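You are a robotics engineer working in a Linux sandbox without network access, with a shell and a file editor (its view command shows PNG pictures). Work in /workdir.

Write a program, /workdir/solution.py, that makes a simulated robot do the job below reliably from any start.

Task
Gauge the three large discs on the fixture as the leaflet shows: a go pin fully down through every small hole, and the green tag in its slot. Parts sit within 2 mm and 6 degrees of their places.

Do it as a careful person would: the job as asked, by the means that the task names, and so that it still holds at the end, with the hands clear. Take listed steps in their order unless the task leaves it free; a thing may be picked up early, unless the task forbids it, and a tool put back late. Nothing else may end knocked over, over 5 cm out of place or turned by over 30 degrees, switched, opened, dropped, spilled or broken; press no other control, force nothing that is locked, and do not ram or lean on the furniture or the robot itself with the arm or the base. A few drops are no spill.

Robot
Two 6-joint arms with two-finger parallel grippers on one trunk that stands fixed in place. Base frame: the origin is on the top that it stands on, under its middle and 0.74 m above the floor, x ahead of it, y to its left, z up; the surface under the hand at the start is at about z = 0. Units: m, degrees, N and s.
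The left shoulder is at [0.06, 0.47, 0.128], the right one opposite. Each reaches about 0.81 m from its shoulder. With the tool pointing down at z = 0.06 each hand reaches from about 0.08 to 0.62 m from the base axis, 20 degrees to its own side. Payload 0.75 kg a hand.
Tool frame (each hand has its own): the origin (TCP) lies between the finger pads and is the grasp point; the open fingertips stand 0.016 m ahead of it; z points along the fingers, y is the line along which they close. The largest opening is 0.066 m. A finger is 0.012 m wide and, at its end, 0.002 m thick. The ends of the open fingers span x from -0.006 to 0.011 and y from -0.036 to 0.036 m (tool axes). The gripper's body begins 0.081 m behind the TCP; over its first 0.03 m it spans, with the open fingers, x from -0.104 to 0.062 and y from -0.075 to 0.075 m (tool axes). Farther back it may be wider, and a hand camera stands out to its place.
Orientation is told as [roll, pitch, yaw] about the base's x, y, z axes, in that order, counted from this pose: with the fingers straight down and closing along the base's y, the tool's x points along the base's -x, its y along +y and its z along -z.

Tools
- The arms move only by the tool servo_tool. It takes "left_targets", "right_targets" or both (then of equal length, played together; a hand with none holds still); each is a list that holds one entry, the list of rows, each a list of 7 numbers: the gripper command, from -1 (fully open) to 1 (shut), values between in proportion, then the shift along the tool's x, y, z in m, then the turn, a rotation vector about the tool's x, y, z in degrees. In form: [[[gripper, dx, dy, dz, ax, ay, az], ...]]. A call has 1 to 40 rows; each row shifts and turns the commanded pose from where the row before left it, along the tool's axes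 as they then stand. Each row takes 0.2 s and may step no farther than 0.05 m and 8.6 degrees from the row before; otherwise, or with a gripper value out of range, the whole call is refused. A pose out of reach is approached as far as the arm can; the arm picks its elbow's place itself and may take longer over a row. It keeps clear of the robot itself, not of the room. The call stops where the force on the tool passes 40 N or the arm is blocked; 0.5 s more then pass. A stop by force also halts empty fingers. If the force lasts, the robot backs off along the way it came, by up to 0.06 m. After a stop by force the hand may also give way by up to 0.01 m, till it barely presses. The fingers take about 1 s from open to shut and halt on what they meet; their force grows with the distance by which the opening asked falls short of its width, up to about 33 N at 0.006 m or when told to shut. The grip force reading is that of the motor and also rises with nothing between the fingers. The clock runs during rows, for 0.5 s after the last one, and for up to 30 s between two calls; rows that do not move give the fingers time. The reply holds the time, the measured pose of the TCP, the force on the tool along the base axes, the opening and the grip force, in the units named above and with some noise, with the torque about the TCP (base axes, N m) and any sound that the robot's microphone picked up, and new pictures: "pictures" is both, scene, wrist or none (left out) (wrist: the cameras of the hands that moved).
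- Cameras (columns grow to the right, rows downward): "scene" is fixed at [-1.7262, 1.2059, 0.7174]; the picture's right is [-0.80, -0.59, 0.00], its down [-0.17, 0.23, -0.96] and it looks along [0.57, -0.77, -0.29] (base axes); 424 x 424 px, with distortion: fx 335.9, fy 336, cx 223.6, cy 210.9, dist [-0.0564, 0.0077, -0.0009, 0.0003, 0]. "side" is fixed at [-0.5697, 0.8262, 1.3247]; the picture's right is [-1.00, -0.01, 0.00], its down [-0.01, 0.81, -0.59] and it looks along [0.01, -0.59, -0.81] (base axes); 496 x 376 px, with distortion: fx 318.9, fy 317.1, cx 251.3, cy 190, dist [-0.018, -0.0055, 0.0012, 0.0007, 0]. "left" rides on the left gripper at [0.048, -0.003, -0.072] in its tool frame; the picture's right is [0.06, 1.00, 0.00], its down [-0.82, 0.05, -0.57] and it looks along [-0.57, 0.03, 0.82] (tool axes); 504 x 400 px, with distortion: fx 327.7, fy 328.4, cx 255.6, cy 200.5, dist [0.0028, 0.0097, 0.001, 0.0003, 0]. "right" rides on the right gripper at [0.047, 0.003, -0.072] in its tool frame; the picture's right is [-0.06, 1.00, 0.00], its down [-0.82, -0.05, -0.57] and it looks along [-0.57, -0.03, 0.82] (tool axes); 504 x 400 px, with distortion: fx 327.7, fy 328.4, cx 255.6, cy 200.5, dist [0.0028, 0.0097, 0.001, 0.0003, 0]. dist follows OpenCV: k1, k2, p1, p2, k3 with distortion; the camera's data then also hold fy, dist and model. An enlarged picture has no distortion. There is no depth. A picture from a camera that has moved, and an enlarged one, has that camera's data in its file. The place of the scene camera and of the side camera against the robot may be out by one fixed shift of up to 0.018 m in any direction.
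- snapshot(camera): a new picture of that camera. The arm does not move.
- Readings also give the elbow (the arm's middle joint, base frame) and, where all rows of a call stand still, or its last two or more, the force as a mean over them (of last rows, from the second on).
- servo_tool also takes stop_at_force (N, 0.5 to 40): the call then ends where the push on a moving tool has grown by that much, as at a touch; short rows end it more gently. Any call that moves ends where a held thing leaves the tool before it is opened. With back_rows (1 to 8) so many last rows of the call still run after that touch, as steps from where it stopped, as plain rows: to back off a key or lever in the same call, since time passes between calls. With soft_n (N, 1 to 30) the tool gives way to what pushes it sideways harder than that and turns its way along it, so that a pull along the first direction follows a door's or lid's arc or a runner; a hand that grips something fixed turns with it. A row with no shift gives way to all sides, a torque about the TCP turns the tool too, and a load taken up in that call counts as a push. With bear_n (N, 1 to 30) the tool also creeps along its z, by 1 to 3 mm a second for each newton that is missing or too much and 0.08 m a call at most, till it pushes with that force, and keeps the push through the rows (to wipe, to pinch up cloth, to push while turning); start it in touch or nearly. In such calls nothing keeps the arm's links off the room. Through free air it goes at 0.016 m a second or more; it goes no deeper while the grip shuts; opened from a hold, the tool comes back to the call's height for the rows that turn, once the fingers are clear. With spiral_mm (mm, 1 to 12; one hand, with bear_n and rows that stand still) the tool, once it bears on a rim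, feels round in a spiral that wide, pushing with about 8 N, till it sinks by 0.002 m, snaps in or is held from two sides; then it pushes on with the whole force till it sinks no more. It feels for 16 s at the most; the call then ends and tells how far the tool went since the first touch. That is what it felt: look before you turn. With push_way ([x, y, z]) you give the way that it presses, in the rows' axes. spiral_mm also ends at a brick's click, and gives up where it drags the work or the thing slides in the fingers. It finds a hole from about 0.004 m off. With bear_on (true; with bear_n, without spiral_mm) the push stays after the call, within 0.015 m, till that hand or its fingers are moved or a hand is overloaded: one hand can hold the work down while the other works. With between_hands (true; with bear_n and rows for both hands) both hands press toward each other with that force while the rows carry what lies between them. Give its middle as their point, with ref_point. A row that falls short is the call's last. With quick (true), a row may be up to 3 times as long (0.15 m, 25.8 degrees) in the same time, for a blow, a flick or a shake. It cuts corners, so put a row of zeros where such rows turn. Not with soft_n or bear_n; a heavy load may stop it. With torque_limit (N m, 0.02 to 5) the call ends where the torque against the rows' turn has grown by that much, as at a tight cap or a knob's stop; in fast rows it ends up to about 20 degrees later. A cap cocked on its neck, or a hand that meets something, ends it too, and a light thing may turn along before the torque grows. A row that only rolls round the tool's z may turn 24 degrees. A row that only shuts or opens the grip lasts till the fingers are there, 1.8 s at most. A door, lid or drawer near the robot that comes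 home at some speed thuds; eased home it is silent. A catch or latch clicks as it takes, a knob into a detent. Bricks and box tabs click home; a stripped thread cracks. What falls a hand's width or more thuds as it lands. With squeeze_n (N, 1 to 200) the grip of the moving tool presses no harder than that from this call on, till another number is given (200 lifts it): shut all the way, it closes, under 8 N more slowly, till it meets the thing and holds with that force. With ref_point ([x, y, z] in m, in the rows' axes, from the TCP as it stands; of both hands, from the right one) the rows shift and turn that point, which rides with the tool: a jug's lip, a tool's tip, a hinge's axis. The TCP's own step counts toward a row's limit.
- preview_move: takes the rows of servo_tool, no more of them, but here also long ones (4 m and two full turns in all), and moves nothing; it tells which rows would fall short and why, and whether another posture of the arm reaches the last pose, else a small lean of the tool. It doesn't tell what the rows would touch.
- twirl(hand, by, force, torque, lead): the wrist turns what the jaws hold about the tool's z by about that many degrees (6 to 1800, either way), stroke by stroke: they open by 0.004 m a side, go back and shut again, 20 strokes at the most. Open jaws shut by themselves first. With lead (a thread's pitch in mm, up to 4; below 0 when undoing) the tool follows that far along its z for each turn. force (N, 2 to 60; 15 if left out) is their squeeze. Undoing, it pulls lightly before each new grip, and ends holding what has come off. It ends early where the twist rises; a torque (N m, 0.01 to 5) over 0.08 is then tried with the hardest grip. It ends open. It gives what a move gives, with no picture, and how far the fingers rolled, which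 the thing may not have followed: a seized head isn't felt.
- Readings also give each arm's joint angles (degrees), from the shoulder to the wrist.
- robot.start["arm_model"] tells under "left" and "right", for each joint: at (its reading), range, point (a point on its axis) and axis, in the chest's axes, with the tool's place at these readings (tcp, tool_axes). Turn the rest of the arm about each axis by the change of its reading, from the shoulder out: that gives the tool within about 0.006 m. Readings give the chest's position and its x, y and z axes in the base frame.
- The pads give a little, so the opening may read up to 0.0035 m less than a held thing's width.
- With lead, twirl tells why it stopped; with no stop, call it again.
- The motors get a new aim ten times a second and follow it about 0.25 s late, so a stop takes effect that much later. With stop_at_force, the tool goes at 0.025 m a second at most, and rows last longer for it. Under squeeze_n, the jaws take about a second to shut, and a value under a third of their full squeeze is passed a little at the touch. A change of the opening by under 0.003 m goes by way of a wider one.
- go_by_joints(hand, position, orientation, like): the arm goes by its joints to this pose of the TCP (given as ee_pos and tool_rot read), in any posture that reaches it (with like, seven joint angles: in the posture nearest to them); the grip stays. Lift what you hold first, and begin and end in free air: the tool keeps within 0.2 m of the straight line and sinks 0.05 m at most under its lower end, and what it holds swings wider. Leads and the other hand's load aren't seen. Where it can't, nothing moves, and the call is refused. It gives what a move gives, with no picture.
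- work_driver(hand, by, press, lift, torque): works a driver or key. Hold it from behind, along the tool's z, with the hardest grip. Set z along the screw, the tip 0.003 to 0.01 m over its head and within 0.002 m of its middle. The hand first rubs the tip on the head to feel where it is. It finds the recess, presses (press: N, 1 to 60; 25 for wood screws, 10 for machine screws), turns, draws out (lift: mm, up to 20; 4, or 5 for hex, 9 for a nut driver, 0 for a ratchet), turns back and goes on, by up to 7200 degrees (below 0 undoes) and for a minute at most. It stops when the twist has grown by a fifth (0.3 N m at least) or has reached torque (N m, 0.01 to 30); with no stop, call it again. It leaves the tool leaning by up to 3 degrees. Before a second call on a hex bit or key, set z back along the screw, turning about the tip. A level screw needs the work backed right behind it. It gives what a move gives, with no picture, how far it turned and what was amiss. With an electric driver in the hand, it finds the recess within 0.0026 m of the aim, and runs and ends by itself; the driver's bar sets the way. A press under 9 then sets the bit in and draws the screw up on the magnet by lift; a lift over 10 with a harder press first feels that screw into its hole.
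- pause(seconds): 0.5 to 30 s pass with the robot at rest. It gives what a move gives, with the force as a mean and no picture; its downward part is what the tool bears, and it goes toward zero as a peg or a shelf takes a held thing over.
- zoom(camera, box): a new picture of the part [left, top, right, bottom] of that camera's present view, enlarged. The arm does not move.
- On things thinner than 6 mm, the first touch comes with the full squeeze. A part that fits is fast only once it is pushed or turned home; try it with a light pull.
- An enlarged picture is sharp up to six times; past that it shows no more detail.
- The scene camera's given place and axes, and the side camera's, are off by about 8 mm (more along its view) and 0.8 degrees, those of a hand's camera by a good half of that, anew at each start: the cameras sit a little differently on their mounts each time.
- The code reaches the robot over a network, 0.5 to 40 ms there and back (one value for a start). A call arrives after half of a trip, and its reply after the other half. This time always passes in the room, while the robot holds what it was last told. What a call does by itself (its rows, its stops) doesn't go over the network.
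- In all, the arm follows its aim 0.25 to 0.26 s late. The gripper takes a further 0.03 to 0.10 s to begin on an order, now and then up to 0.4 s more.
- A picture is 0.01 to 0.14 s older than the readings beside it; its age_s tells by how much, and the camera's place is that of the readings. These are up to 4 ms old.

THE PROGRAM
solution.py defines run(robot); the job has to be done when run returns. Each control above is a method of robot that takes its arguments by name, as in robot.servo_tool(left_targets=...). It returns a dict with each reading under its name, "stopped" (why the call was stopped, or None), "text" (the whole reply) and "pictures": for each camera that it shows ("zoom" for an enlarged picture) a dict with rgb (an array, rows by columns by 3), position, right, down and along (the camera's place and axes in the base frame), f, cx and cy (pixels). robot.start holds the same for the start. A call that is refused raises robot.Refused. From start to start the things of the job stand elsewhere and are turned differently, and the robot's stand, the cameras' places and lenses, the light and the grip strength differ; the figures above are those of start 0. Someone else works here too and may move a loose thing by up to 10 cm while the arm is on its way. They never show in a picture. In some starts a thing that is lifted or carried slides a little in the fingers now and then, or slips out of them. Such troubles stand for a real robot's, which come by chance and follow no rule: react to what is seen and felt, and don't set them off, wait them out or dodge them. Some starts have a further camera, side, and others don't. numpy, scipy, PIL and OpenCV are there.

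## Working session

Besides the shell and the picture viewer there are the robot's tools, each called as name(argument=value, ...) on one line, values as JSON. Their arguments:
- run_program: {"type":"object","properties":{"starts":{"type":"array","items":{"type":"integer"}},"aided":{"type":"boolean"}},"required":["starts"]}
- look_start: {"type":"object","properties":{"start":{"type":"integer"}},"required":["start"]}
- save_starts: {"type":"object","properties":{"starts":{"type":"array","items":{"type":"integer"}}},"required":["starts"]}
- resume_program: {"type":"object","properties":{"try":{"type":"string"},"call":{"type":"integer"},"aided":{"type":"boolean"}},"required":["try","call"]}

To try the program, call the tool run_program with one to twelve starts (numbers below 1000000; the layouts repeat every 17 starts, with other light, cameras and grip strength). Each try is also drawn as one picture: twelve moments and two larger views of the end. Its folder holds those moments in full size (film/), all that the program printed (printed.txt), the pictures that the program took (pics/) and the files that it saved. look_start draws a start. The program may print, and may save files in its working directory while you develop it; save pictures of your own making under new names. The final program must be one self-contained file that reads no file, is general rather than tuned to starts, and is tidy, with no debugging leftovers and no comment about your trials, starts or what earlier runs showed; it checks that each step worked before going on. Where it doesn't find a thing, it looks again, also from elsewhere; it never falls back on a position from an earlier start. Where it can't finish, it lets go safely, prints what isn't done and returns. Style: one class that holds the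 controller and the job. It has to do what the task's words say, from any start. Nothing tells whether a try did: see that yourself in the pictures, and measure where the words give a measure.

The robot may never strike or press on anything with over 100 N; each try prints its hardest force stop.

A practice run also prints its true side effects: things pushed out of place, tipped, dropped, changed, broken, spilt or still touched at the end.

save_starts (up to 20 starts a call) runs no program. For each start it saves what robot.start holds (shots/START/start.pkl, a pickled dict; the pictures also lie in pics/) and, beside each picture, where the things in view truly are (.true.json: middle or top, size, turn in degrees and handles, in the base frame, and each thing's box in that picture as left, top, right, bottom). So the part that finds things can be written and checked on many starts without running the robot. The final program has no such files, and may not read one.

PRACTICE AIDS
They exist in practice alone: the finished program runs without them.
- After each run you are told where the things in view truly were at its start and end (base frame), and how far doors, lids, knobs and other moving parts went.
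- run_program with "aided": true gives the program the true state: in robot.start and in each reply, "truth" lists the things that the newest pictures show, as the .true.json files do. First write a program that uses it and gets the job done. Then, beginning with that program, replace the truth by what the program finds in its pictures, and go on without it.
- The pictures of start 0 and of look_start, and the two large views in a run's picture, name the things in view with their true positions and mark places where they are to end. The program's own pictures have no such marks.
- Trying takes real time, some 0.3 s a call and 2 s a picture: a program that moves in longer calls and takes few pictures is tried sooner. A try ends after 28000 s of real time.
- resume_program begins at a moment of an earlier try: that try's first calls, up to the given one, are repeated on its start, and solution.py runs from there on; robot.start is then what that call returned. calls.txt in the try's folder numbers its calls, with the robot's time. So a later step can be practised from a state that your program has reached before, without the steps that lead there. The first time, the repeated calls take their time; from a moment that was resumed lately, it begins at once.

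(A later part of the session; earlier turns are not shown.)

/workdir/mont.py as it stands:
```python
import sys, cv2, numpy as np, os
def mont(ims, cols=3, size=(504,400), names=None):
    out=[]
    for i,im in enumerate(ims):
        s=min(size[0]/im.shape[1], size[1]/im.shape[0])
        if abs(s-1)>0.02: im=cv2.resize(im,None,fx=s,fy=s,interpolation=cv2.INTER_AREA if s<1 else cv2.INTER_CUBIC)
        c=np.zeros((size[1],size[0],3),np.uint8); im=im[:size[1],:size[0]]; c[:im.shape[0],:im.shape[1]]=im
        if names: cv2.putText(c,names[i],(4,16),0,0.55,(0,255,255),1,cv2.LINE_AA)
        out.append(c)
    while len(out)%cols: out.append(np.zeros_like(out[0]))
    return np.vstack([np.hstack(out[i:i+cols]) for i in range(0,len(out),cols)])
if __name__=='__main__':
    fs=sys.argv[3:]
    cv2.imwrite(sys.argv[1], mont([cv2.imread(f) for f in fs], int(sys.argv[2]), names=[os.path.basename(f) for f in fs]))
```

run_program(starts=[1022,1023,1024,1025,1026,1027,1028,1029,1030,1031,1032,1033])

```text
start 1022: the program ran to its end; ended at 580 s after 482 calls; force stops 0; side effects: none; picture: runs/038_start1022/film.png
truly, at the start (base frame, m): gauged tag middle [0.338, 0.274, 0.041], turned -80.0 degrees; large flange disc middle [0.25, 0.338, 0.027], turned -28.0 degrees; large flange disc middle [0.264, 0.259, 0.027], turned 35.0 degrees; large flange disc middle [0.324, 0.351, 0.027], turned -72.0 degrees; gauge fixture middle [0.308, -0.01, 0.02], turned -90.0 degrees; leaflet middle [0.564, 0.083, 0.133], turned -92.0 degrees; pin rack middle [0.206, -0.269, 0.009], turned -98.0 degrees; disc stand middle [0.292, 0.305, 0.016], turned -80.0 degrees
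truly, at the end (base frame, m): gauged tag middle [0.318, -0.123, 0.048], turned -90.0 degrees; large flange disc middle [0.308, 0.02, 0.035], turned -120.0 degrees; go pin middle [0.3, -0.046, 0.044], turned -50.0 degrees; go pin middle [0.3, 0.114, 0.044], turned -11.0 degrees; large flange disc middle [0.308, -0.06, 0.035], turned 0.0 degrees; go pin middle [0.324, -0.06, 0.044], turned 1.0 degrees; go pin middle [0.324, 0.1, 0.044], turned -138.0 degrees; large flange disc middle [0.308, 0.1, 0.035], turned -120.0 degrees; go pin middle [0.3, -0.073, 0.044], turned -110.0 degrees; go pin middle [0.3, 0.007, 0.044], turned -111.0 degrees; pin rack middle [0.206, -0.269, 0.009], turned -98.0 degrees; disc stand middle [0.292, 0.305, 0.016], turned -80.0 degrees; gearbox cover middle [0.283, 0.635, 0.008], turned -86.0 degrees; thumb nut middle [0.378, 0.605, 0.008], turned -90.0 degrees; thumb nut middle [0.378, 0.67, 0.008], turned -90.0 degrees; ring gear middle [0.278, 0.78, 0.009], turned -84.0 degrees
Done: three discs, nine pins and the tag are seated.

start 1023: the program ran to its end; ended at 895 s after 681 calls; force stops 0; side effects: none; picture: runs/038_start1023/film.png
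truly, at the start (base frame, m): gauged tag middle [0.259, 0.241, 0.041], turned -84.0 degrees; large flange disc middle [0.177, 0.311, 0.027], turned -32.0 degrees; go pin middle [0.296, -0.275, 0.03], turned -99.0 degrees; go pin middle [0.291, -0.311, 0.03], turned -99.0 degrees; go pin middle [0.285, -0.346, 0.03], turned -99.0 degrees; go pin middle [0.332, -0.281, 0.03], turned -99.0 degrees; go pin middle [0.326, -0.316, 0.03], turned -99.0 degrees; go pin middle [0.321, -0.352, 0.03], turned -99.0 degrees; large flange disc middle [0.252, 0.318, 0.027], turned -76.0 degrees; go pin middle [0.367, -0.286, 0.03], turned -99.0 degrees; go pin middle [0.362, -0.322, 0.03], turned -99.0 degrees; go pin middle [0.356, -0.357, 0.03], turned -99.0 degrees; gauge fixture middle [0.258, -0.01, 0.02], turned -90.0 degrees; leaflet middle [0.489, 0.081, 0.133], turned -80.0 degrees; pin rack middle [0.326, -0.316, 0.009], turned -99.0 degrees; disc stand middle [0.216, 0.274, 0.016], turned -84.0 degrees
truly, at the end (base frame, m): gauged tag middle [0.268, -0.124, 0.048], turned -90.0 degrees; large flange disc middle [0.258, 0.02, 0.035], turned 0.0 degrees; large flange disc middle [0.258, -0.06, 0.035], turned 0.0 degrees; go pin middle [0.25, -0.046, 0.044], turned -10.0 degrees; large flange disc middle [0.258, 0.1, 0.035], turned -120.0 degrees; go pin middle [0.25, -0.073, 0.044], turned -35.0 degrees; go pin middle [0.274, -0.06, 0.044], turned -60.0 degrees; go pin middle [0.25, 0.007, 0.044], turned -66.0 degrees; disc stand middle [0.216, 0.274, 0.016], turned -85.0 degrees; pin rack middle [0.327, -0.315, 0.009], turned -99.0 degrees; thumb nut middle [0.328, 0.605, 0.008], turned -90.0 degrees; gearbox cover middle [0.233, 0.635, 0.008], turned -86.0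 degrees; thumb nut middle [0.328, 0.67, 0.008], turned -90.0 degrees; ring gear middle [0.228, 0.78, 0.009], turned -84.0 degrees; gauge fixture middle [0.258, -0.01, 0.02], turned -90.0 degrees; ring gear middle [0.328, 0.78, 0.009], turned -98.0 degrees
Done: three discs, nine pins and the tag are seated.

start 1024: the program ran to its end; ended at 720 s after 567 calls; force stops 0; side effects: none; picture: runs/038_start1024/film.png
truly, at the start (base frame, m): gauged tag middle [0.251, 0.26, 0.041], turned -94.0 degrees; large flange disc middle [0.181, 0.344, 0.027], turned -42.0 degrees; large flange disc middle [0.176, 0.264, 0.027], turned 21.0 degrees; large flange disc middle [0.256, 0.338, 0.027], turned -86.0 degrees; leaflet middle [0.495, 0.11, 0.133], turned -97.0 degrees; gauge fixture middle [0.308, 0.04, 0.02], turned -90.0 degrees; pin rack middle [0.183, -0.244, 0.009], turned -125.0 degrees; disc stand middle [0.213, 0.301, 0.016], turned -94.0 degrees
truly, at the end (base frame, m): gauged tag middle [0.318, -0.073, 0.048], turned -90.0 degrees; large flange disc middle [0.308, 0.07, 0.035], turned -119.0 degrees; go pin middle [0.3, -0.023, 0.044], turned -91.0 degrees; go pin middle [0.3, 0.056, 0.044], turned -91.0 degrees; large flange disc middle [0.308, -0.01, 0.035], turned 0.0 degrees; go pin middle [0.324, -0.01, 0.044], turned -120.0 degrees; large flange disc middle [0.308, 0.15, 0.035], turned -120.0 degrees; go pin middle [0.3, 0.004, 0.044], turned -131.0 degrees; disc stand middle [0.213, 0.301, 0.016], turned -94.0 degrees; pin rack middle [0.185, -0.243, 0.009], turned -124.0 degrees; leaflet middle [0.495, 0.11, 0.133], turned -97.0 degrees; gauge fixture middle [0.308, 0.04, 0.02], turned -90.0 degrees
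Done: three discs, nine pins and the tag are seated.

start 1025: the program ran to its end; ended at 715 s after 289 calls; force stops 0; side effects: none; picture: runs/038_start1025/film.png
truly, at the start (base frame, m): gauged tag middle [0.293, 0.259, 0.041], turned -83.0 degrees; large flange disc middle [0.21, 0.328, 0.027], turned -31.0 degrees; go pin middle [0.303, -0.257, 0.03], turned -99.0 degrees; go pin middle [0.297, -0.292, 0.03], turned -99.0 degrees; go pin middle [0.291, -0.328, 0.03], turned -99.0 degrees; large flange disc middle [0.219, 0.248, 0.027], turned 32.0 degrees; go pin middle [0.338, -0.263, 0.03], turned -99.0 degrees; go pin middle [0.333, -0.298, 0.03], turned -99.0 degrees; go pin middle [0.327, -0.334, 0.03], turned -99.0 degrees; large flange disc middle [0.284, 0.337, 0.027], turned -75.0 degrees; go pin middle [0.374, -0.268, 0.03], turned -99.0 degrees; go pin middle [0.368, -0.304, 0.03], turned -99.0 degrees; go pin middle [0.362, -0.339, 0.03], turned -99.0 degrees; gauge fixture middle [0.308, -0.01, 0.02], turned -90.0 degrees; leaflet middle [0.566, 0.0, 0.133], turned -99.0 degrees; pin rack middle [0.333, -0.298, 0.009], turned -99.0 degrees
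truly, at the end (base frame, m): gauged tag middle [0.293, 0.259, 0.041], turned -83.0 degrees; large flange disc middle [0.261, 0.16, 0.022], turned -53.0 degrees; go pin middle [0.303, -0.257, 0.03], turned -99.0 degrees; large flange disc middle [0.219, 0.248, 0.027], turned 32.0 degrees; go pin middle [0.338, -0.263, 0.03], turned -99.0 degrees; go pin middle [0.333, -0.298, 0.03], turned -99.0 degrees; large flange disc middle [0.308, 0.1, 0.035], turned -120.0 degrees; go pin middle [0.374, -0.268, 0.03], turned -99.0 degrees; go pin middle [0.368, -0.304, 0.03], turned -99.0 degrees; go pin middle [0.362, -0.339, 0.03], turned -99.0 degrees; disc stand middle [0.249, 0.292, 0.016], turned -83.0 degrees; pin rack middle [0.333, -0.298, 0.009], turned -99.0 degrees; gearbox cover middle [0.283, 0.635, 0.008], turned -86.0 degrees; ring gear middle [0.278, 0.78, 0.009], turned -84.0 degrees; gauge fixture middle [0.308, -0.01, 0.02], turned -90.0 degrees
Stopped: disc 2 was lost and not found again. Not done: disc 2, pin 4, pin 5, pin 6, disc 3, pin 7, pin 8, pin 9, tag 1.

start 1026: the program ran to its end; ended at 627 s after 510 calls; force stops 0; side effects: none; picture: runs/038_start1026/film.png
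truly, at the start (base frame, m): gauged tag middle [0.106, 0.255, 0.041], turned -72.0 degrees; large flange disc middle [0.011, 0.306, 0.027], turned -20.0 degrees; large flange disc middle [0.035, 0.23, 0.027], turned 43.0 degrees; large flange disc middle [0.083, 0.329, 0.027], turned -64.0 degrees; leaflet middle [0.347, 0.072, 0.133], turned -92.0 degrees; gauge fixture middle [0.158, -0.01, 0.02], turned -90.0 degrees; pin rack middle [0.12, -0.28, 0.009], turned -101.0 degrees; disc stand middle [0.057, 0.279, 0.016], turned -72.0 degrees
truly, at the end (base frame, m): gauged tag middle [0.168, -0.122, 0.048], turned -90.0 degrees; large flange disc middle [0.158, 0.02, 0.035], turned 0.0 degrees; go pin middle [0.174, -0.06, 0.044], turned -97.0 degrees; large flange disc middle [0.158, -0.06, 0.035], turned 0.0 degrees; go pin middle [0.15, -0.046, 0.044], turned -20.0 degrees; large flange disc middle [0.158, 0.1, 0.035], turned -120.0 degrees; go pin middle [0.15, -0.074, 0.044], turned -62.0 degrees; go pin middle [0.15, 0.007, 0.044], turned -150.0 degrees; pin rack middle [0.121, -0.28, 0.009], turned -102.0 degrees; disc stand middle [0.057, 0.278, 0.016], turned -73.0 degrees; gearbox cover middle [0.133, 0.635, 0.008], turned -86.0 degrees; leaflet middle [0.347, 0.072, 0.133], turned -92.0 degrees; ring gear middle [0.228, 0.78, 0.009], turned -98.0 degrees; ring gear middle [0.128, 0.78, 0.009], turned -84.0 degrees; gauge fixture middle [0.158, -0.01, 0.02], turned -90.0 degrees
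Done: three discs, nine pins and the tag are seated.

start 1027: the program ran to its end; ended at 626 s after 496 calls; force stops 0; side effects: none; picture: runs/038_start1027/film.png
truly, at the start (base frame, m): gauged tag middle [0.328, 0.313, 0.041], turned -114.0 degrees; large flange disc middle [0.291, 0.415, 0.027], turned -62.0 degrees; large flange disc middle [0.258, 0.342, 0.027], turned 1.0 degrees; large flange disc middle [0.36, 0.385, 0.027], turned -106.0 degrees; go pin middle [0.306, -0.202, 0.03], turned -103.0 degrees; go pin middle [0.297, -0.237, 0.03], turned -103.0 degrees; go pin middle [0.289, -0.272, 0.03], turned -103.0 degrees; pin rack middle [0.262, -0.229, 0.009], turned -103.0 degrees; gauge fixture middle [0.258, 0.04, 0.02], turned -90.0 degrees; leaflet middle [0.531, 0.092, 0.133], turned -94.0 degrees; disc stand middle [0.307, 0.364, 0.016], turned -114.0 degrees
truly, at the end (base frame, m): gauged tag middle [0.268, -0.073, 0.048], turned -90.0 degrees; large flange disc middle [0.258, 0.07, 0.035], turned -120.0 degrees; go pin middle [0.25, 0.004, 0.044], turned -30.0 degrees; large flange disc middle [0.258, -0.01, 0.035], turned 0.0 degrees; go pin middle [0.274, -0.01, 0.044], turned -19.0 degrees; go pin middle [0.274, 0.07, 0.044], turned -11.0 degrees; large flange disc middle [0.258, 0.15, 0.035], turned -120.0 degrees; go pin middle [0.25, -0.023, 0.044], turned -60.0 degrees; go pin middle [0.25, 0.057, 0.044], turned -99.0 degrees; disc stand middle [0.306, 0.364, 0.016], turned -114.0 degrees; pin rack middle [0.262, -0.228, 0.009], turned -103.0 degrees; thumb nut middle [0.328, 0.655, 0.008], turned -90.0 degrees; gearbox cover middle [0.233, 0.685, 0.008], turned -86.0 degrees; thumb nut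 middle [0.328, 0.72, 0.008], turned -90.0 degrees; gauge fixture middle [0.258, 0.04, 0.02], turned -90.0 degrees; leaflet middle [0.531, 0.092, 0.133], turned -94.0 degrees
Done: three discs, nine pins and the tag are seated.

start 1028: the program ran to its end; ended at 657 s after 527 calls; force stops 0; side effects: none; picture: runs/038_start1028/film.png
truly, at the start (base frame, m): gauged tag middle [0.37, 0.332, 0.041], turned -73.0 degrees; large flange disc middle [0.276, 0.386, 0.027], turned -21.0 degrees; large flange disc middle [0.299, 0.309, 0.027], turned 42.0 degrees; large flange disc middle [0.347, 0.407, 0.027], turned -65.0 degrees; gauge fixture middle [0.308, 0.04, 0.02], turned -90.0 degrees; pin rack middle [0.24, -0.276, 0.009], turned -119.0 degrees; disc stand middle [0.321, 0.357, 0.016], turned -73.0 degrees; leaflet middle [0.607, -0.007, 0.133], turned -97.0 degrees
truly, at the end (base frame, m): gauged tag middle [0.318, -0.074, 0.048], turned -90.0 degrees; large flange disc middle [0.308, 0.07, 0.035], turned -120.0 degrees; go pin middle [0.3, 0.003, 0.044], turned -40.0 degrees; large flange disc middle [0.308, -0.01, 0.035], turned 0.0 degrees; go pin middle [0.324, -0.01, 0.044], turned -30.0 degrees; go pin middle [0.3, -0.024, 0.044], turned -68.0 degrees; go pin middle [0.3, 0.057, 0.044], turned -130.0 degrees; pin rack middle [0.24, -0.277, 0.009], turned -119.0 degrees; disc stand middle [0.321, 0.357, 0.016], turned -73.0 degrees; gearbox cover middle [0.283, 0.685, 0.008], turned -86.0 degrees; thumb nut middle [0.378, 0.655, 0.008], turned -90.0 degrees; thumb nut middle [0.378, 0.72, 0.008], turned -90.0 degrees; gauge fixture middle [0.308, 0.04, 0.02], turned -90.0 degrees
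Done: three discs, nine pins and the tag are seated.

start 1029: the program ran to its end; ended at 773 s after 590 calls; force stops 0; side effects: none; picture: runs/038_start1029/film.png
truly, at the start (base frame, m): gauged tag middle [0.307, 0.261, 0.041], turned -104.0 degrees; large flange disc middle [0.253, 0.355, 0.027], turned -52.0 degrees; go pin middle [0.196, -0.304, 0.03], turned -68.0 degrees; go pin middle [0.209, -0.337, 0.03], turned -68.0 degrees; go pin middle [0.223, -0.37, 0.03], turned -68.0 degrees; go pin middle [0.229, -0.29, 0.03], turned -68.0 degrees; go pin middle [0.243, -0.323, 0.03], turned -68.0 degrees; go pin middle [0.256, -0.357, 0.03], turned -68.0 degrees; large flange disc middle [0.325, 0.337, 0.027], turned -96.0 degrees; go pin middle [0.262, -0.277, 0.03], turned -68.0 degrees; go pin middle [0.276, -0.31, 0.03], turned -68.0 degrees; go pin middle [0.289, -0.343, 0.03], turned -68.0 degrees; leaflet middle [0.489, 0.099, 0.133], turned -93.0 degrees; gauge fixture middle [0.258, -0.01, 0.02], turned -90.0 degrees; pin rack middle [0.243, -0.323, 0.009], turned -68.0 degrees; disc stand middle [0.277, 0.307, 0.016], turned -104.0 degrees
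truly, at the end (base frame, m): gauged tag middle [0.269, -0.123, 0.048], turned -90.0 degrees; large flange disc middle [0.258, 0.02, 0.035], turned -120.0 degrees; large flange disc middle [0.258, -0.06, 0.035], turned 0.0 degrees; go pin middle [0.25, 0.007, 0.044], turned -6.0 degrees; large flange disc middle [0.258, 0.1, 0.035], turned -120.0 degrees; go pin middle [0.25, -0.073, 0.044], turned -6.0 degrees; go pin middle [0.274, -0.06, 0.044], turned -39.0 degrees; go pin middle [0.25, -0.046, 0.044], turned -47.0 degrees; pin rack middle [0.245, -0.324, 0.009], turned -67.0 degrees; disc stand middle [0.276, 0.307, 0.016], turned -104.0 degrees; gearbox cover middle [0.233, 0.635, 0.008], turned -86.0 degrees; ring gear middle [0.228, 0.78, 0.009], turned -84.0 degrees; leaflet middle [0.489, 0.099, 0.133], turned -93.0 degrees; ring gear middle [0.328, 0.78, 0.009], turned -98.0 degrees; gauge fixture middle [0.258, -0.01, 0.02], turned -90.0 degrees
Done: three discs, nine pins and the tag are seated.

start 1030: the program ran to its end; ended at 639 s after 517 calls; force stops 0; side effects: none; picture: runs/038_start1030/film.png
truly, at the start (base frame, m): gauged tag middle [0.251, 0.298, 0.041], turned -75.0 degrees; large flange disc middle [0.159, 0.355, 0.027], turned -23.0 degrees; large flange disc middle [0.179, 0.277, 0.027], turned 40.0 degrees; large flange disc middle [0.232, 0.374, 0.027], turned -67.0 degrees; leaflet middle [0.447, -0.054, 0.133], turned -80.0 degrees; gauge fixture middle [0.158, 0.04, 0.02], turned -90.0 degrees; pin rack middle [0.091, -0.257, 0.009], turned -106.0 degrees; disc stand middle [0.203, 0.325, 0.016], turned -75.0 degrees
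truly, at the end (base frame, m): gauged tag middle [0.168, -0.073, 0.048], turned -90.0 degrees; large flange disc middle [0.158, 0.07, 0.035], turned 0.0 degrees; go pin middle [0.15, -0.023, 0.044], turned -90.0 degrees; go pin middle [0.15, 0.056, 0.044], turned -90.0 degrees; large flange disc middle [0.158, -0.01, 0.035], turned 0.0 degrees; go pin middle [0.174, -0.01, 0.044], turned -110.0 degrees; go pin middle [0.174, 0.07, 0.044], turned -130.0 degrees; large flange disc middle [0.158, 0.15, 0.035], turned -120.0 degrees; go pin middle [0.15, 0.004, 0.044], turned -119.0 degrees; disc stand middle [0.203, 0.325, 0.016], turned -76.0 degrees; pin rack middle [0.091, -0.257, 0.009], turned -106.0 degrees; gearbox cover middle [0.133, 0.685, 0.008], turned -86.0 degrees; gauge fixture middle [0.158, 0.04, 0.02], turned -90.0 degrees; leaflet middle [0.447, -0.054, 0.133], turned -80.0 degrees
Done: three discs, nine pins and the tag are seated.

start 1031: the program ran to its end; ended at 647 s after 512 calls; force stops 0; side effects: none; picture: runs/038_start1031/film.png
truly, at the start (base frame, m): gauged tag middle [0.217, 0.283, 0.041], turned -92.0 degrees; leaflet middle [0.404, 0.073, 0.133], turned -91.0 degrees; gauge fixture middle [0.158, -0.01, 0.02], turned -90.0 degrees; disc stand middle [0.178, 0.322, 0.016], turned -92.0 degrees; pin rack middle [0.062, -0.271, 0.009], turned -91.0 degrees
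truly, at the end (base frame, m): gauged tag middle [0.168, -0.123, 0.048], turned -90.0 degrees; large flange disc middle [0.158, 0.02, 0.035], turned -120.0 degrees; go pin middle [0.174, -0.06, 0.044], turned -71.0 degrees; large flange disc middle [0.158, -0.06, 0.035], turned 0.0 degrees; go pin middle [0.15, -0.046, 0.044], turned 4.0 degrees; go pin middle [0.15, -0.073, 0.044], turned -99.0 degrees; go pin middle [0.15, 0.006, 0.044], turned -158.0 degrees; disc stand middle [0.178, 0.322, 0.016], turned -92.0 degrees; pin rack middle [0.063, -0.27, 0.009], turned -90.0 degrees; leaflet middle [0.404, 0.073, 0.133], turned -91.0 degrees; ring gear middle [0.228, 0.78, 0.009], turned -98.0 degrees; ring gear middle [0.128, 0.78, 0.009], turned -84.0 degrees; gauge fixture middle [0.158, -0.01, 0.02], turned -90.0 degrees
Done: three discs, nine pins and the tag are seated.

start 1032: the program ran to its end; ended at 632 s after 510 calls; force stops 0; side effects: none; picture: runs/038_start1032/film.png
truly, at the start (base frame, m): gauged tag middle [0.074, 0.2, 0.041], turned -123.0 degrees; ring gear middle [0.228, 0.73, 0.009], turned -98.0 degrees; pin rack middle [0.128, -0.314, 0.009], turned -82.0 degrees; ring gear middle [0.128, 0.73, 0.009], turned -84.0 degrees; leaflet middle [0.414, 0.053, 0.133], turned -99.0 degrees; disc stand middle [0.061, 0.254, 0.016], turned -123.0 degrees
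truly, at the end (base frame, m): gauged tag middle [0.168, -0.174, 0.048], turned -90.0 degrees; large flange disc middle [0.158, -0.03, 0.035], turned -120.0 degrees; go pin middle [0.15, -0.043, 0.044], turned -70.0 degrees; large flange disc middle [0.158, -0.11, 0.035], turned 0.0 degrees; go pin middle [0.174, -0.11, 0.044], turned 20.0 degrees; go pin middle [0.15, -0.123, 0.044], turned -120.0 degrees; go pin middle [0.15, -0.096, 0.044], turned -50.0 degrees; pin rack middle [0.128, -0.312, 0.009], turned -81.0 degrees; disc stand middle [0.061, 0.253, 0.016], turned -123.0 degrees; ring gear middle [0.228, 0.73, 0.009], turned -98.0 degrees; ring gear middle [0.128, 0.73, 0.009], turned -84.0 degrees; gauge fixture middle [0.158, -0.06, 0.02], turned -90.0 degrees; leaflet middle [0.414, 0.053, 0.133], turned -99.0 degrees
Done: three discs, nine pins and the tag are seated.

start 1033: the program ran to its end; ended at 665 s after 538 calls; force stops 0; side effects: none; picture: runs/038_start1033/film.png
truly, at the start (base frame, m): gauged tag middle [0.23, 0.218, 0.041], turned -84.0 degrees; large flange disc middle [0.147, 0.287, 0.027], turned -32.0 degrees; go pin middle [0.251, -0.322, 0.03], turned -94.0 degrees; large flange disc middle [0.156, 0.208, 0.027], turned 31.0 degrees; go pin middle [0.287, -0.325, 0.03], turned -94.0 degrees; large flange disc middle [0.222, 0.295, 0.027], turned -76.0 degrees; go pin middle [0.323, -0.328, 0.03], turned -94.0 degrees; leaflet middle [0.478, 0.038, 0.133], turned -102.0 degrees; gauge fixture middle [0.258, -0.06, 0.02], turned -90.0 degrees; pin rack middle [0.285, -0.361, 0.009], turned -94.0 degrees; disc stand middle [0.187, 0.251, 0.016], turned -84.0 degrees
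truly, at the end (base frame, m): gauged tag middle [0.268, -0.174, 0.048], turned -90.0 degrees; large flange disc middle [0.258, -0.03, 0.035], turned 0.0 degrees; go pin middle [0.25, -0.017, 0.044], turned -19.0 degrees; go pin middle [0.274, 0.05, 0.044], turned -21.0 degrees; go pin middle [0.25, 0.063, 0.044], turned -49.0 degrees; large flange disc middle [0.258, -0.11, 0.035], turned 0.0 degrees; go pin middle [0.25, -0.096, 0.044], turned -19.0 degrees; go pin middle [0.274, -0.03, 0.044], turned -11.0 degrees; go pin middle [0.25, 0.036, 0.044], turned -80.0 degrees; large flange disc middle [0.258, 0.05, 0.035], turned -121.0 degrees; go pin middle [0.25, -0.123, 0.044], turned -91.0 degrees; go pin middle [0.274, -0.11, 0.044], turned -60.0 degrees; go pin middle [0.25, -0.044, 0.044], turned -90.0 degrees; pin rack middle [0.286, -0.36, 0.009], turned -94.0 degrees; disc stand middle [0.187, 0.25, 0.016], turned -84.0 degrees; gearbox cover middle [0.233, 0.585, 0.008], turned -86.0 degrees
Done: three discs, nine pins and the tag are seated.
```

```bash
cd /workdir && cat runs/038_start1025/calls.txt | sed -n 185,260p | cut -c1-110 | awk '{printf "%s | ", $0} NR%3==0{print ""}'; ls runs/038_start1025/pics | grep png | tail -n 75 | tr '\n' ' '
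```

```text
185 245.8 s servo_tool | 186 246.7 s servo_tool | 187 250.2 s servo_tool | 
188 250.2 s snapshot | 189 265.4 s servo_tool | 190 265.4 s snapshot | 
191 265.4 s zoom | 192 289.2 s servo_tool | 193 289.2 s snapshot | 
194 289.3 s zoom | 195 291.2 s servo_tool | 196 291.2 s snapshot | 
197 291.3 s zoom | 198 292.6 s servo_tool | 199 293.4 s servo_tool | 
200 294.1 s servo_tool | 201 294.9 s servo_tool | 202 295.6 s servo_tool | 
203 297.4 s servo_tool | 204 297.5 s snapshot | 205 297.5 s zoom | 
206 299.5 s servo_tool | 207 300.4 s servo_tool | 208 304.2 s servo_tool | 
209 305.7 s servo_tool | 210 308.9 s servo_tool | 211 308.9 s snapshot | 
212 323.9 s servo_tool | 213 324.0 s snapshot | 214 339.1 s servo_tool | 
215 339.1 s snapshot | 216 339.1 s zoom | 217 345.9 s servo_tool | 
218 345.9 s snapshot | 219 358.4 s servo_tool | 220 358.4 s snapshot | 
221 373.3 s servo_tool | 222 373.4 s snapshot | 223 389.3 s servo_tool | 
224 389.4 s snapshot | 225 389.4 s zoom | 226 395.6 s servo_tool | 
227 395.6 s snapshot | 228 414.1 s servo_tool | 229 414.1 s snapshot | 
230 414.2 s zoom | 231 422.9 s servo_tool | 232 422.9 s snapshot | 
233 442.9 s servo_tool | 234 442.9 s snapshot | 235 455.7 s servo_tool | 
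236 455.8 s snapshot | 237 469.0 s servo_tool | 238 469.0 s snapshot | 
239 485.9 s servo_tool | 240 486.0 s snapshot | 241 486.0 s zoom | 
242 492.2 s servo_tool | 243 492.2 s snapshot | 244 506.8 s servo_tool | 
245 506.9 s snapshot | 246 506.9 s zoom | 247 513.2 s servo_tool | 
248 513.2 s snapshot | 249 532.7 s servo_tool | 250 532.7 s snapshot | 
251 554.4 s servo_tool | 252 554.4 s snapshot | 253 570.7 s servo_tool | 
254 570.8 s snapshot | 255 570.8 s zoom | 256 576.9 s servo_tool | 
257 576.9 s snapshot | 258 584.5 s servo_tool | 259 584.5 s snapshot | 
260 584.5 s zoom | 097_right.png 098_zoom.png 117_right.png 119_right.png 123_right.png 131_right.png 135_right.png 136_zoom.png 142_right.png 143_zoom.png 162_right.png 165_right.png 167_right.png 174_right.png 179_right.png 180_zoom.png 184_right.png 185_zoom.png 202_right.png 205_left.png 208_left.png 210_left.png 215_left.png 219_left.png 222_left.png 223_zoom.png 226_left.png 227_zoom.png 229_left.png 230_zoom.png 237_left.png 238_zoom.png 245_left.png 248_left.png 250_left.png 251_zoom.png 254_left.png 256_left.png 259_left.png 261_left.png 262_zoom.png 265_left.png 267_left.png 268_zoom.png 271_left.png 273_left.png 276_left.png 278_left.png 281_left.png 282_zoom.png 284_left.png 286_left.png 287_zoom.png 290_left.png 292_left.png 295_left.png 297_left.png 298_zoom.png 300_left.png 303_left.png 304_zoom.png 307_right.png 309_right.png 312_right.png 313_zoom.png 315_right.png 317_right.png 318_zoom.png 320_right.png 322_right.png 323_zoom.png 326_right.png 328_right.png 330_right.png 332_right.png 
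```

View /workdir/runs/038_start1025/film.png

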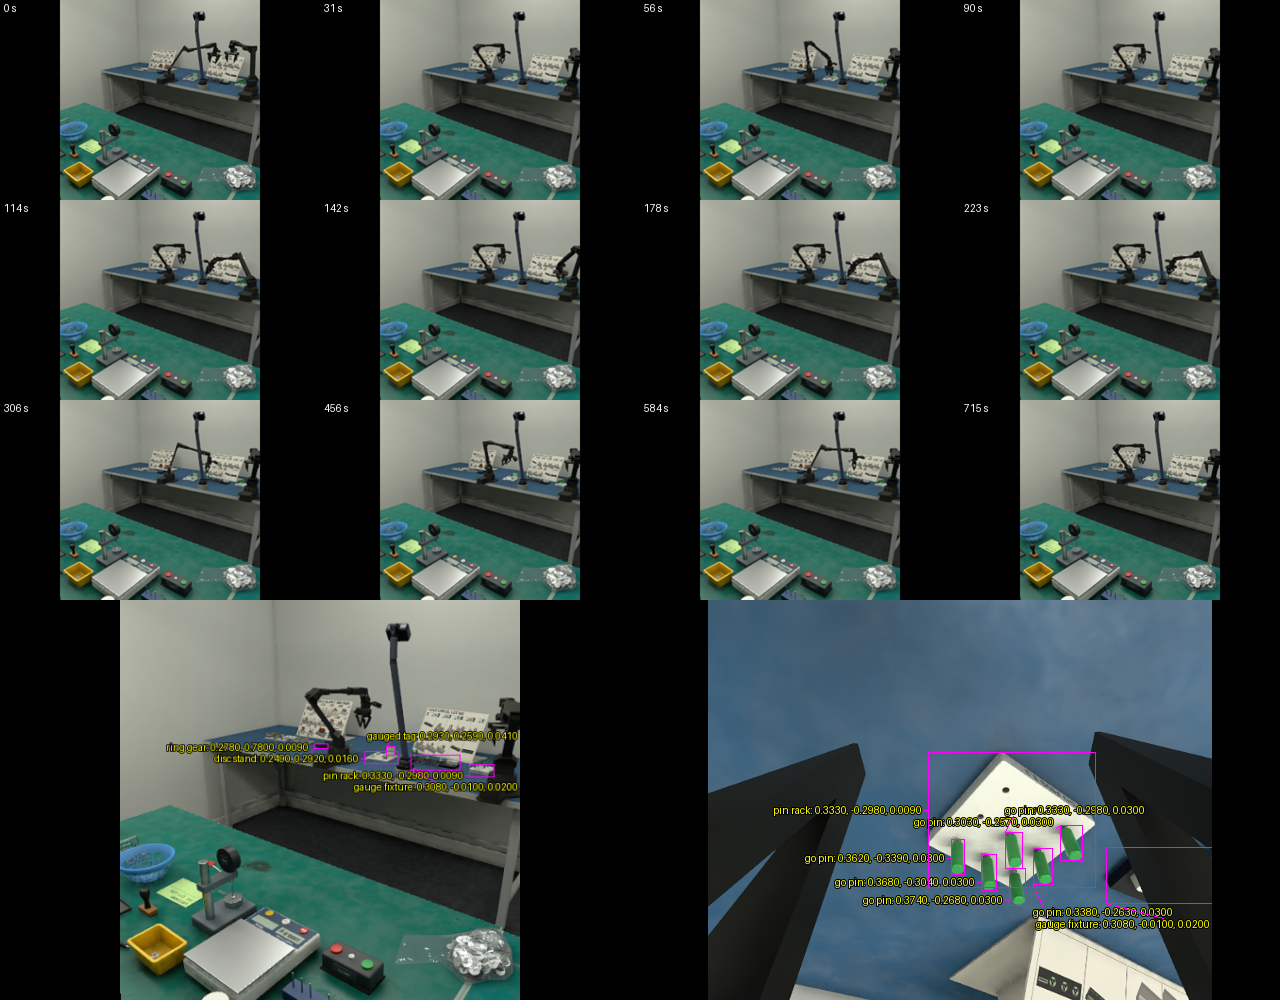

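```bash
cd /workdir && P=runs/038_start1025/pics; python mont.py my/a.png 4 $P/215_left.png $P/219_left.png $P/222_left.png $P/223_zoom.png $P/226_left.png $P/227_zoom.png $P/229_left.png $P/230_zoom.png $P/237_left.png $P/238_zoom.png $P/245_left.png $P/248_left.png $P/250_left.png $P/251_zoom.png $P/254_left.png $P/256_left.png
```

```text
(no output)
```

View /workdir/my/a.png

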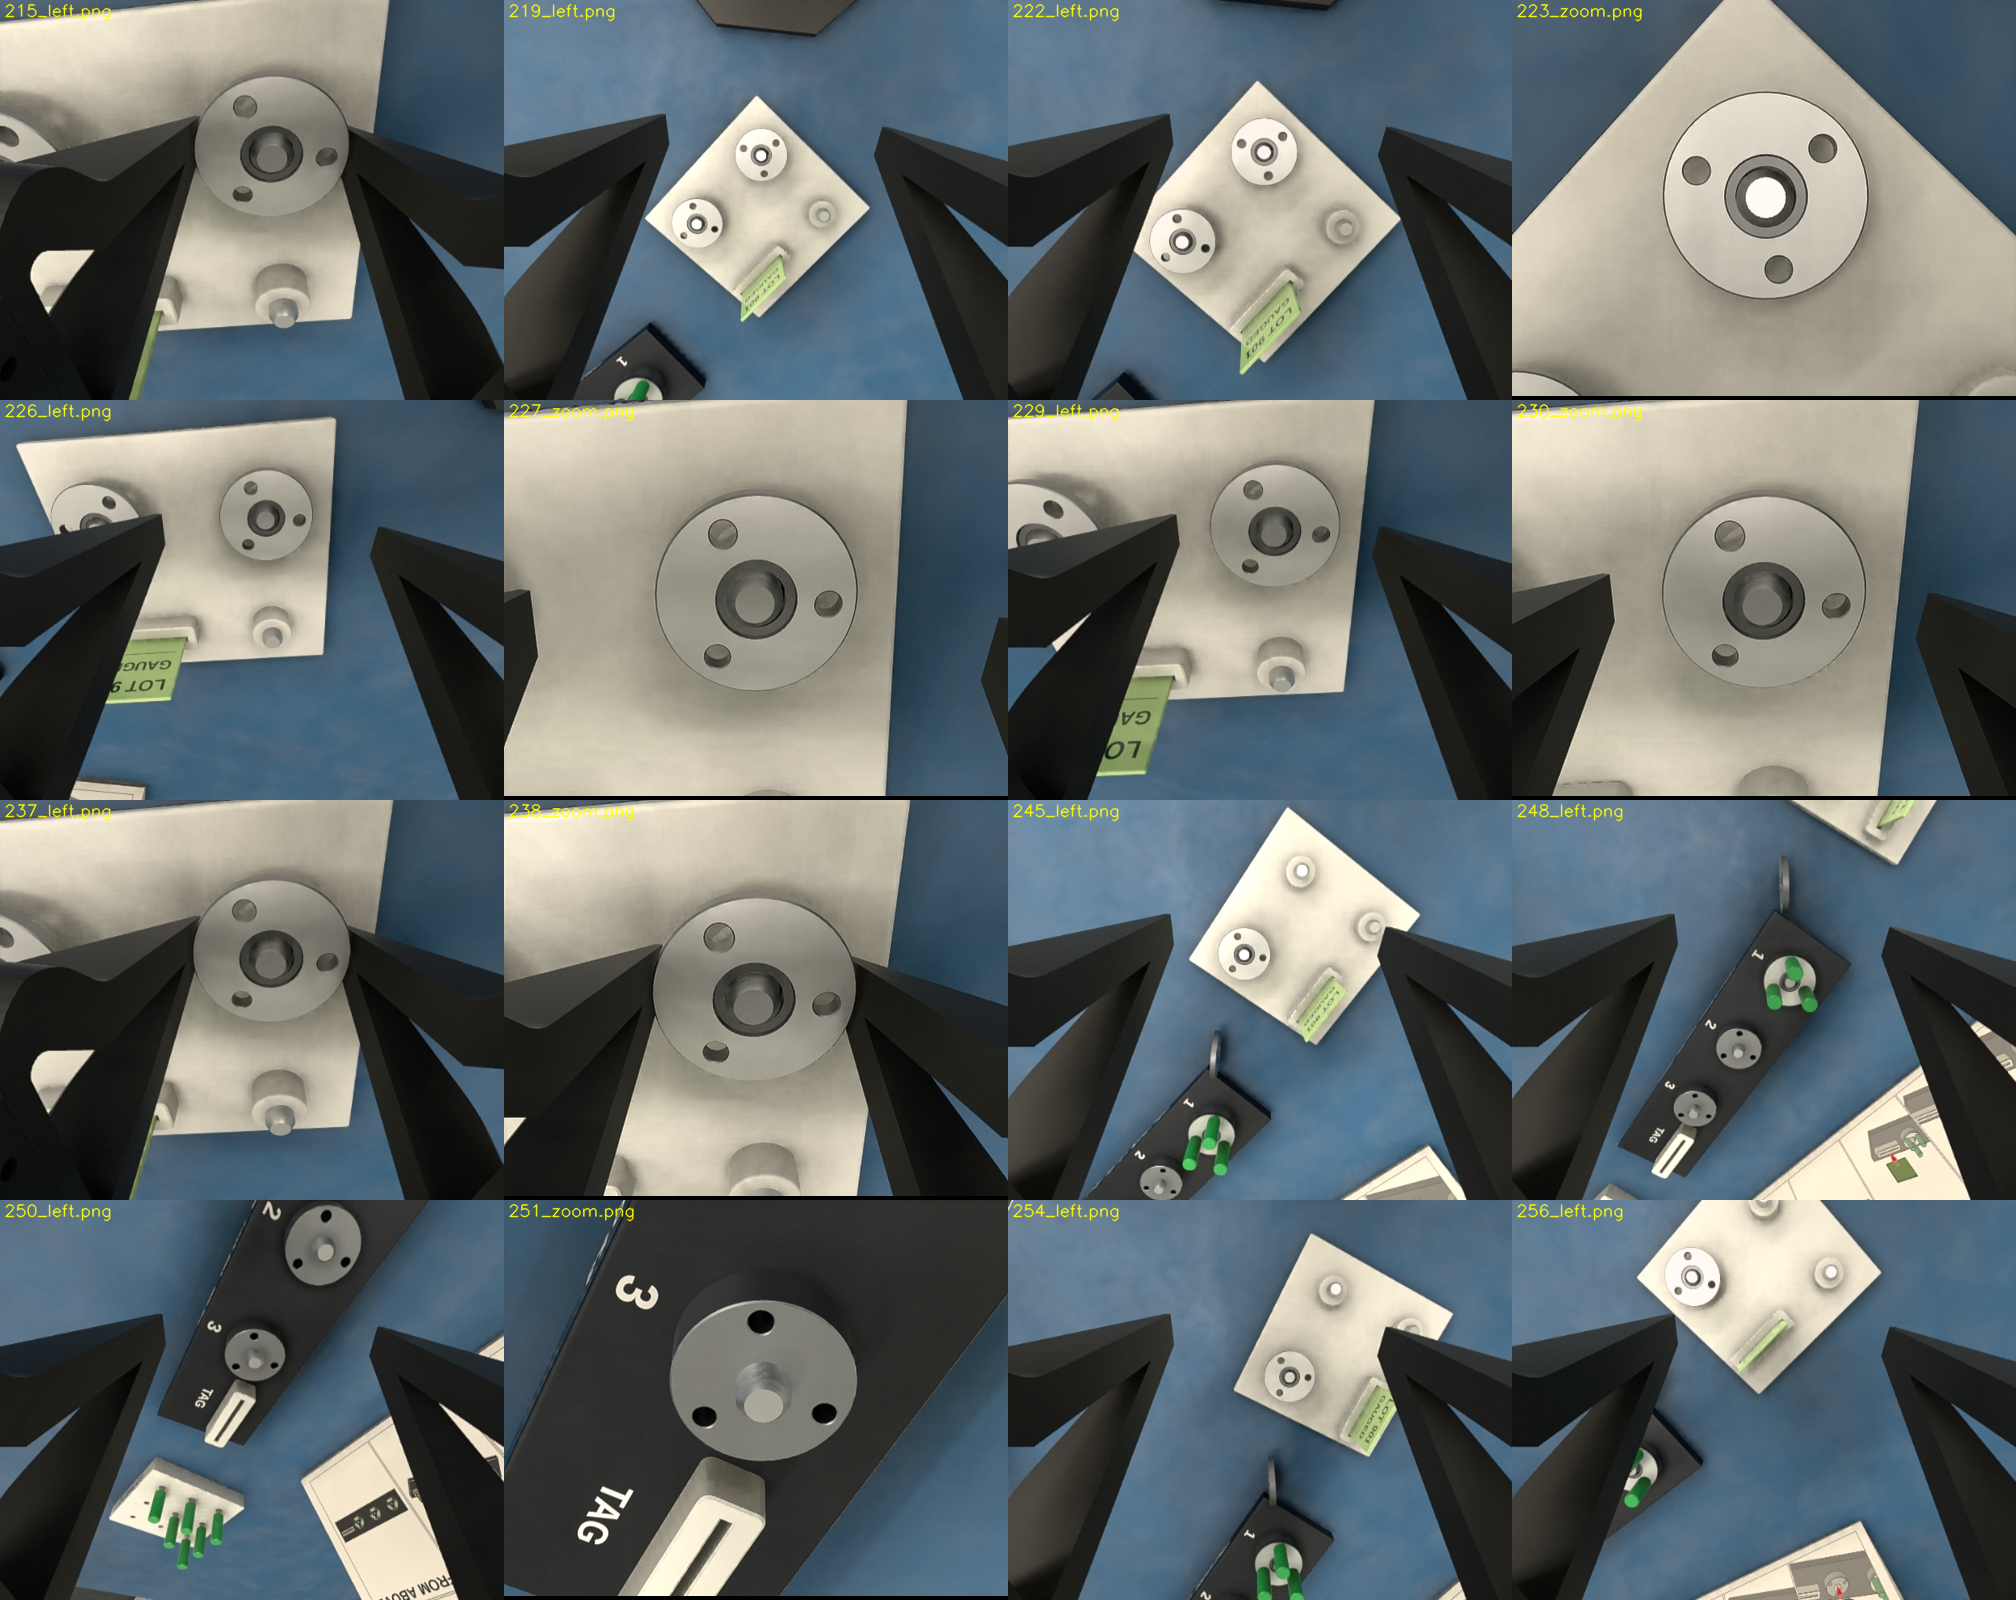

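```bash
cd /workdir && cat mkresume.py; ls src; cat src/e6.py src/e8.py; sed -n 172,186p runs/038_start1025/calls.txt | tr '\n' '|'; cat drops.py; grep -lE "leaves|left the|slip" runs/*/notes.txt | wc -l; grep -hE "STOPPED" runs/0{2,3}*/notes.txt | grep -v "DEV SLIP" | sed -E "s/'(experiment|spied|_|<lambda>|advance|glide|drive|work)',? ?//g" | cut -c1-170 | head -n 40
```

```text
"""mkresume.py RUN CALL EXPERIMENT: solution.py that goes on from that call with the job's state of then"""
import sys, pickle, base64, subprocess
run,n,e=sys.argv[1],int(sys.argv[2]),sys.argv[3]
D=pickle.load(open(f'runs/{run}/log.pkl','rb'))
look=[l for l in D['looks'] if l['call']<=n][-1]; J=look['job']; print('state of call',look['call'])
for a in J['arms']: a.aim=D['log'][n]['aims'][a.name]
subprocess.run(['./mk.sh',e],check=True)
open('solution.py','a').write(f"\n\nimport base64\n_e = experiment\ndef experiment(self):\n    self.__dict__.update(pickle.loads(base64.b64decode({base64.b64encode(pickle.dumps(J))!r})))\n    _e(self)\n")
a_head.py
a_head_v2.py
a_head_v3.py
a_head_v4.py
a_head_v5.py
a_head_v6.py
a_head_v7.py
a_head_v8.py
a_head_v9.py
b_job.py
b_job_v1.py
b_job_v2.py
b_job_v3.py
b_job_v4.py
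b_job_v5.py
b_job_v6.py
b_job_v7.py
b_job_v8.py
b_job_v9.py
c_dev.py
e0.py
e1.py
e10.py
e11.py
e12.py
e13.py
e2.py
e3.py
e4.py
e5.py
e6.py
e7.py
e8.py
e9.py


DROPS = ("disc 1", "pin 1", "pin 3", "disc 2", "pin 5", "disc 3", "pin 8", "pin 9", "tag 1")


def experiment(self):
    self.get_ready(); dropped = set(); skip = set()
    while True:
        part = next((p for p in self.parts if not self.is_seated(p) and p.name not in skip), None)
        if part is None: break
        part.tries += 1
        if part.home is part.arm and part.name in DROPS and part.name not in dropped:
            dropped.add(part.name); DEV.drop = True
        try:
            if part.tries > 18: raise RuntimeError("too many tries " + part.name)
            self.advance(part)
        except RuntimeError as e:
            note("GIVE UP", e); print(e); break
    self.park()
    print("tries", [p.tries for p in self.parts], "not done", [p.name for p in self.parts if not self.is_seated(p)])


def experiment(self):
    DEV.cuts = (3, 7); dropped = set(); put = self.put
    GaugeJob.unseated = lambda self: [p for p in self.every("disc") if not self.is_seated(p)]
    old = GaugeJob.put
    def put(self, part):
        if part.name not in dropped:
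            dropped.add(part.name); DEV.drop = True
        return old(self, part)
    GaugeJob.put = put
    self.work()
    print("tries", [p.tries for p in self.every("disc")])
172 224.8 s snapshot|173 229.3 s servo_tool|174 233.0 s servo_tool|175 233.0 s snapshot|176 238.1 s servo_tool|177 238.2 s snapshot|178 239.8 s servo_tool|179 239.8 s snapshot|180 241.1 s servo_tool|181 242.1 s servo_tool|182 242.8 s servo_tool|183 244.2 s servo_tool|184 244.2 s snapshot|185 245.8 s servo_tool|186 246.7 s servo_tool|import re,sys,cv2,glob
from show import files
from mont import mont
def lost(d): return [(m.group(2),int(m.group(1))) for m in re.finditer(r'p(\d+)\] LOST (\w+ \d)',open(d+'/notes.txt').read())]
if __name__=='__main__':
    ims=[];names=[]
    for d in sorted(glob.glob('runs/019*')):
        F=files(d); L=dict(lost(d))
        for a in sys.argv[2:]:
            n,k=a.split(':'); ims.append(cv2.imread(F[L[n]+int(k)])); names.append(f'{d[-3:]} {L[n]+int(k)}')
    cv2.imwrite(sys.argv[1],mont(ims,3,(504,400),names))
11
[713 p203] STOPPED ['pick', 'ease', ] stopped in row 2 (right hand): the force on the tool passed its limit at 47 N (the readings are from after the stop); the commanded 
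[191 p44] STOPPED ['put', 'insert', 'travel', 'move', ] stopped in row 8 (left hand): the held thing left the tool; the commanded pose is now the measured one
[329 p78] STOPPED ['put', 'insert', 'travel', 'move', ] stopped in row 8 (left hand): the held thing left the tool; the commanded pose is now the measured one
[87 p32] STOPPED ['put', 'lay_down', 'travel', 'move', ] stopped in row 1 (left hand): the held thing left the tool; the commanded pose is now the measured one
[131 p54] STOPPED ['pick', 'set_fingers', ] stopped in row 1 (left hand): the force on the tool passed its limit at 48 N (the readings are from after the stop); the comma
[223 p99] STOPPED ['pick', 'rise', 'ease', ] stopped in row 2 (right hand): the held thing left the tool; the commanded pose is now the measured one
[238 p97] STOPPED ['pick', 'move', ] stopped in row 4 (left hand): the force on the tool passed its limit at 60 N (the readings are from after the stop); the commanded po
[69 p27] STOPPED ['put', 'put', 'lay_down', 'travel', 'move', ] stopped in row 7 (left hand): the held thing left the tool; the commanded pose is now the measured one
[132 p58] STOPPED ['put', 'put', 'lay_down', 'ease', ] stopped in row 2 (left hand): the held thing left the tool; the commanded pose is now the measured one
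[134 p42] STOPPED ['put', 'put', 'insert', 'travel', 'move', ] stopped in row 10 (left hand): the held thing left the tool; the commanded pose is now the measured one
[176 p46] STOPPED ['put', 'insert', 'travel', 'move', ] stopped in row 13 (left hand): the held thing left the tool; the commanded pose is now the measured one
[32 p12] STOPPED ['put', 'insert', 'travel', 'move', ] stopped in row 10 (left hand): the held thing left the tool; the commanded pose is now the measured one
[36 p13] STOPPED ['put', 'insert', 'travel', 'move', ] stopped in row 8 (left hand): the held thing left the tool; the commanded pose is now the measured one
[97 p36] STOPPED ['put', 'insert', 'travel', 'move', ] stopped in row 8 (left hand): the held thing left the tool; the commanded pose is now the measured one
[322 p87] STOPPED ['pick', 'set_fingers', ] stopped in row 2 (right hand): the force on the tool passed its limit at 40 N (the readings are from after the stop); the comm
[202 p60] STOPPED ['put', 'put', 'lay_down', 'travel', 'move', ] stopped in row 20 (left hand): the held thing left the tool; the commanded pose is now the measured one
[139 p42] STOPPED ['pick', 'move', ] stopped in row 3 (right hand): the force on the tool passed its limit at 48 N (the readings are from after the stop); the commanded p
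[192 p61] STOPPED ['pick', 'move', ] stopped in row 3 (right hand): the force on the tool passed its limit at 41 N (the readings are from after the stop); the commanded p
```

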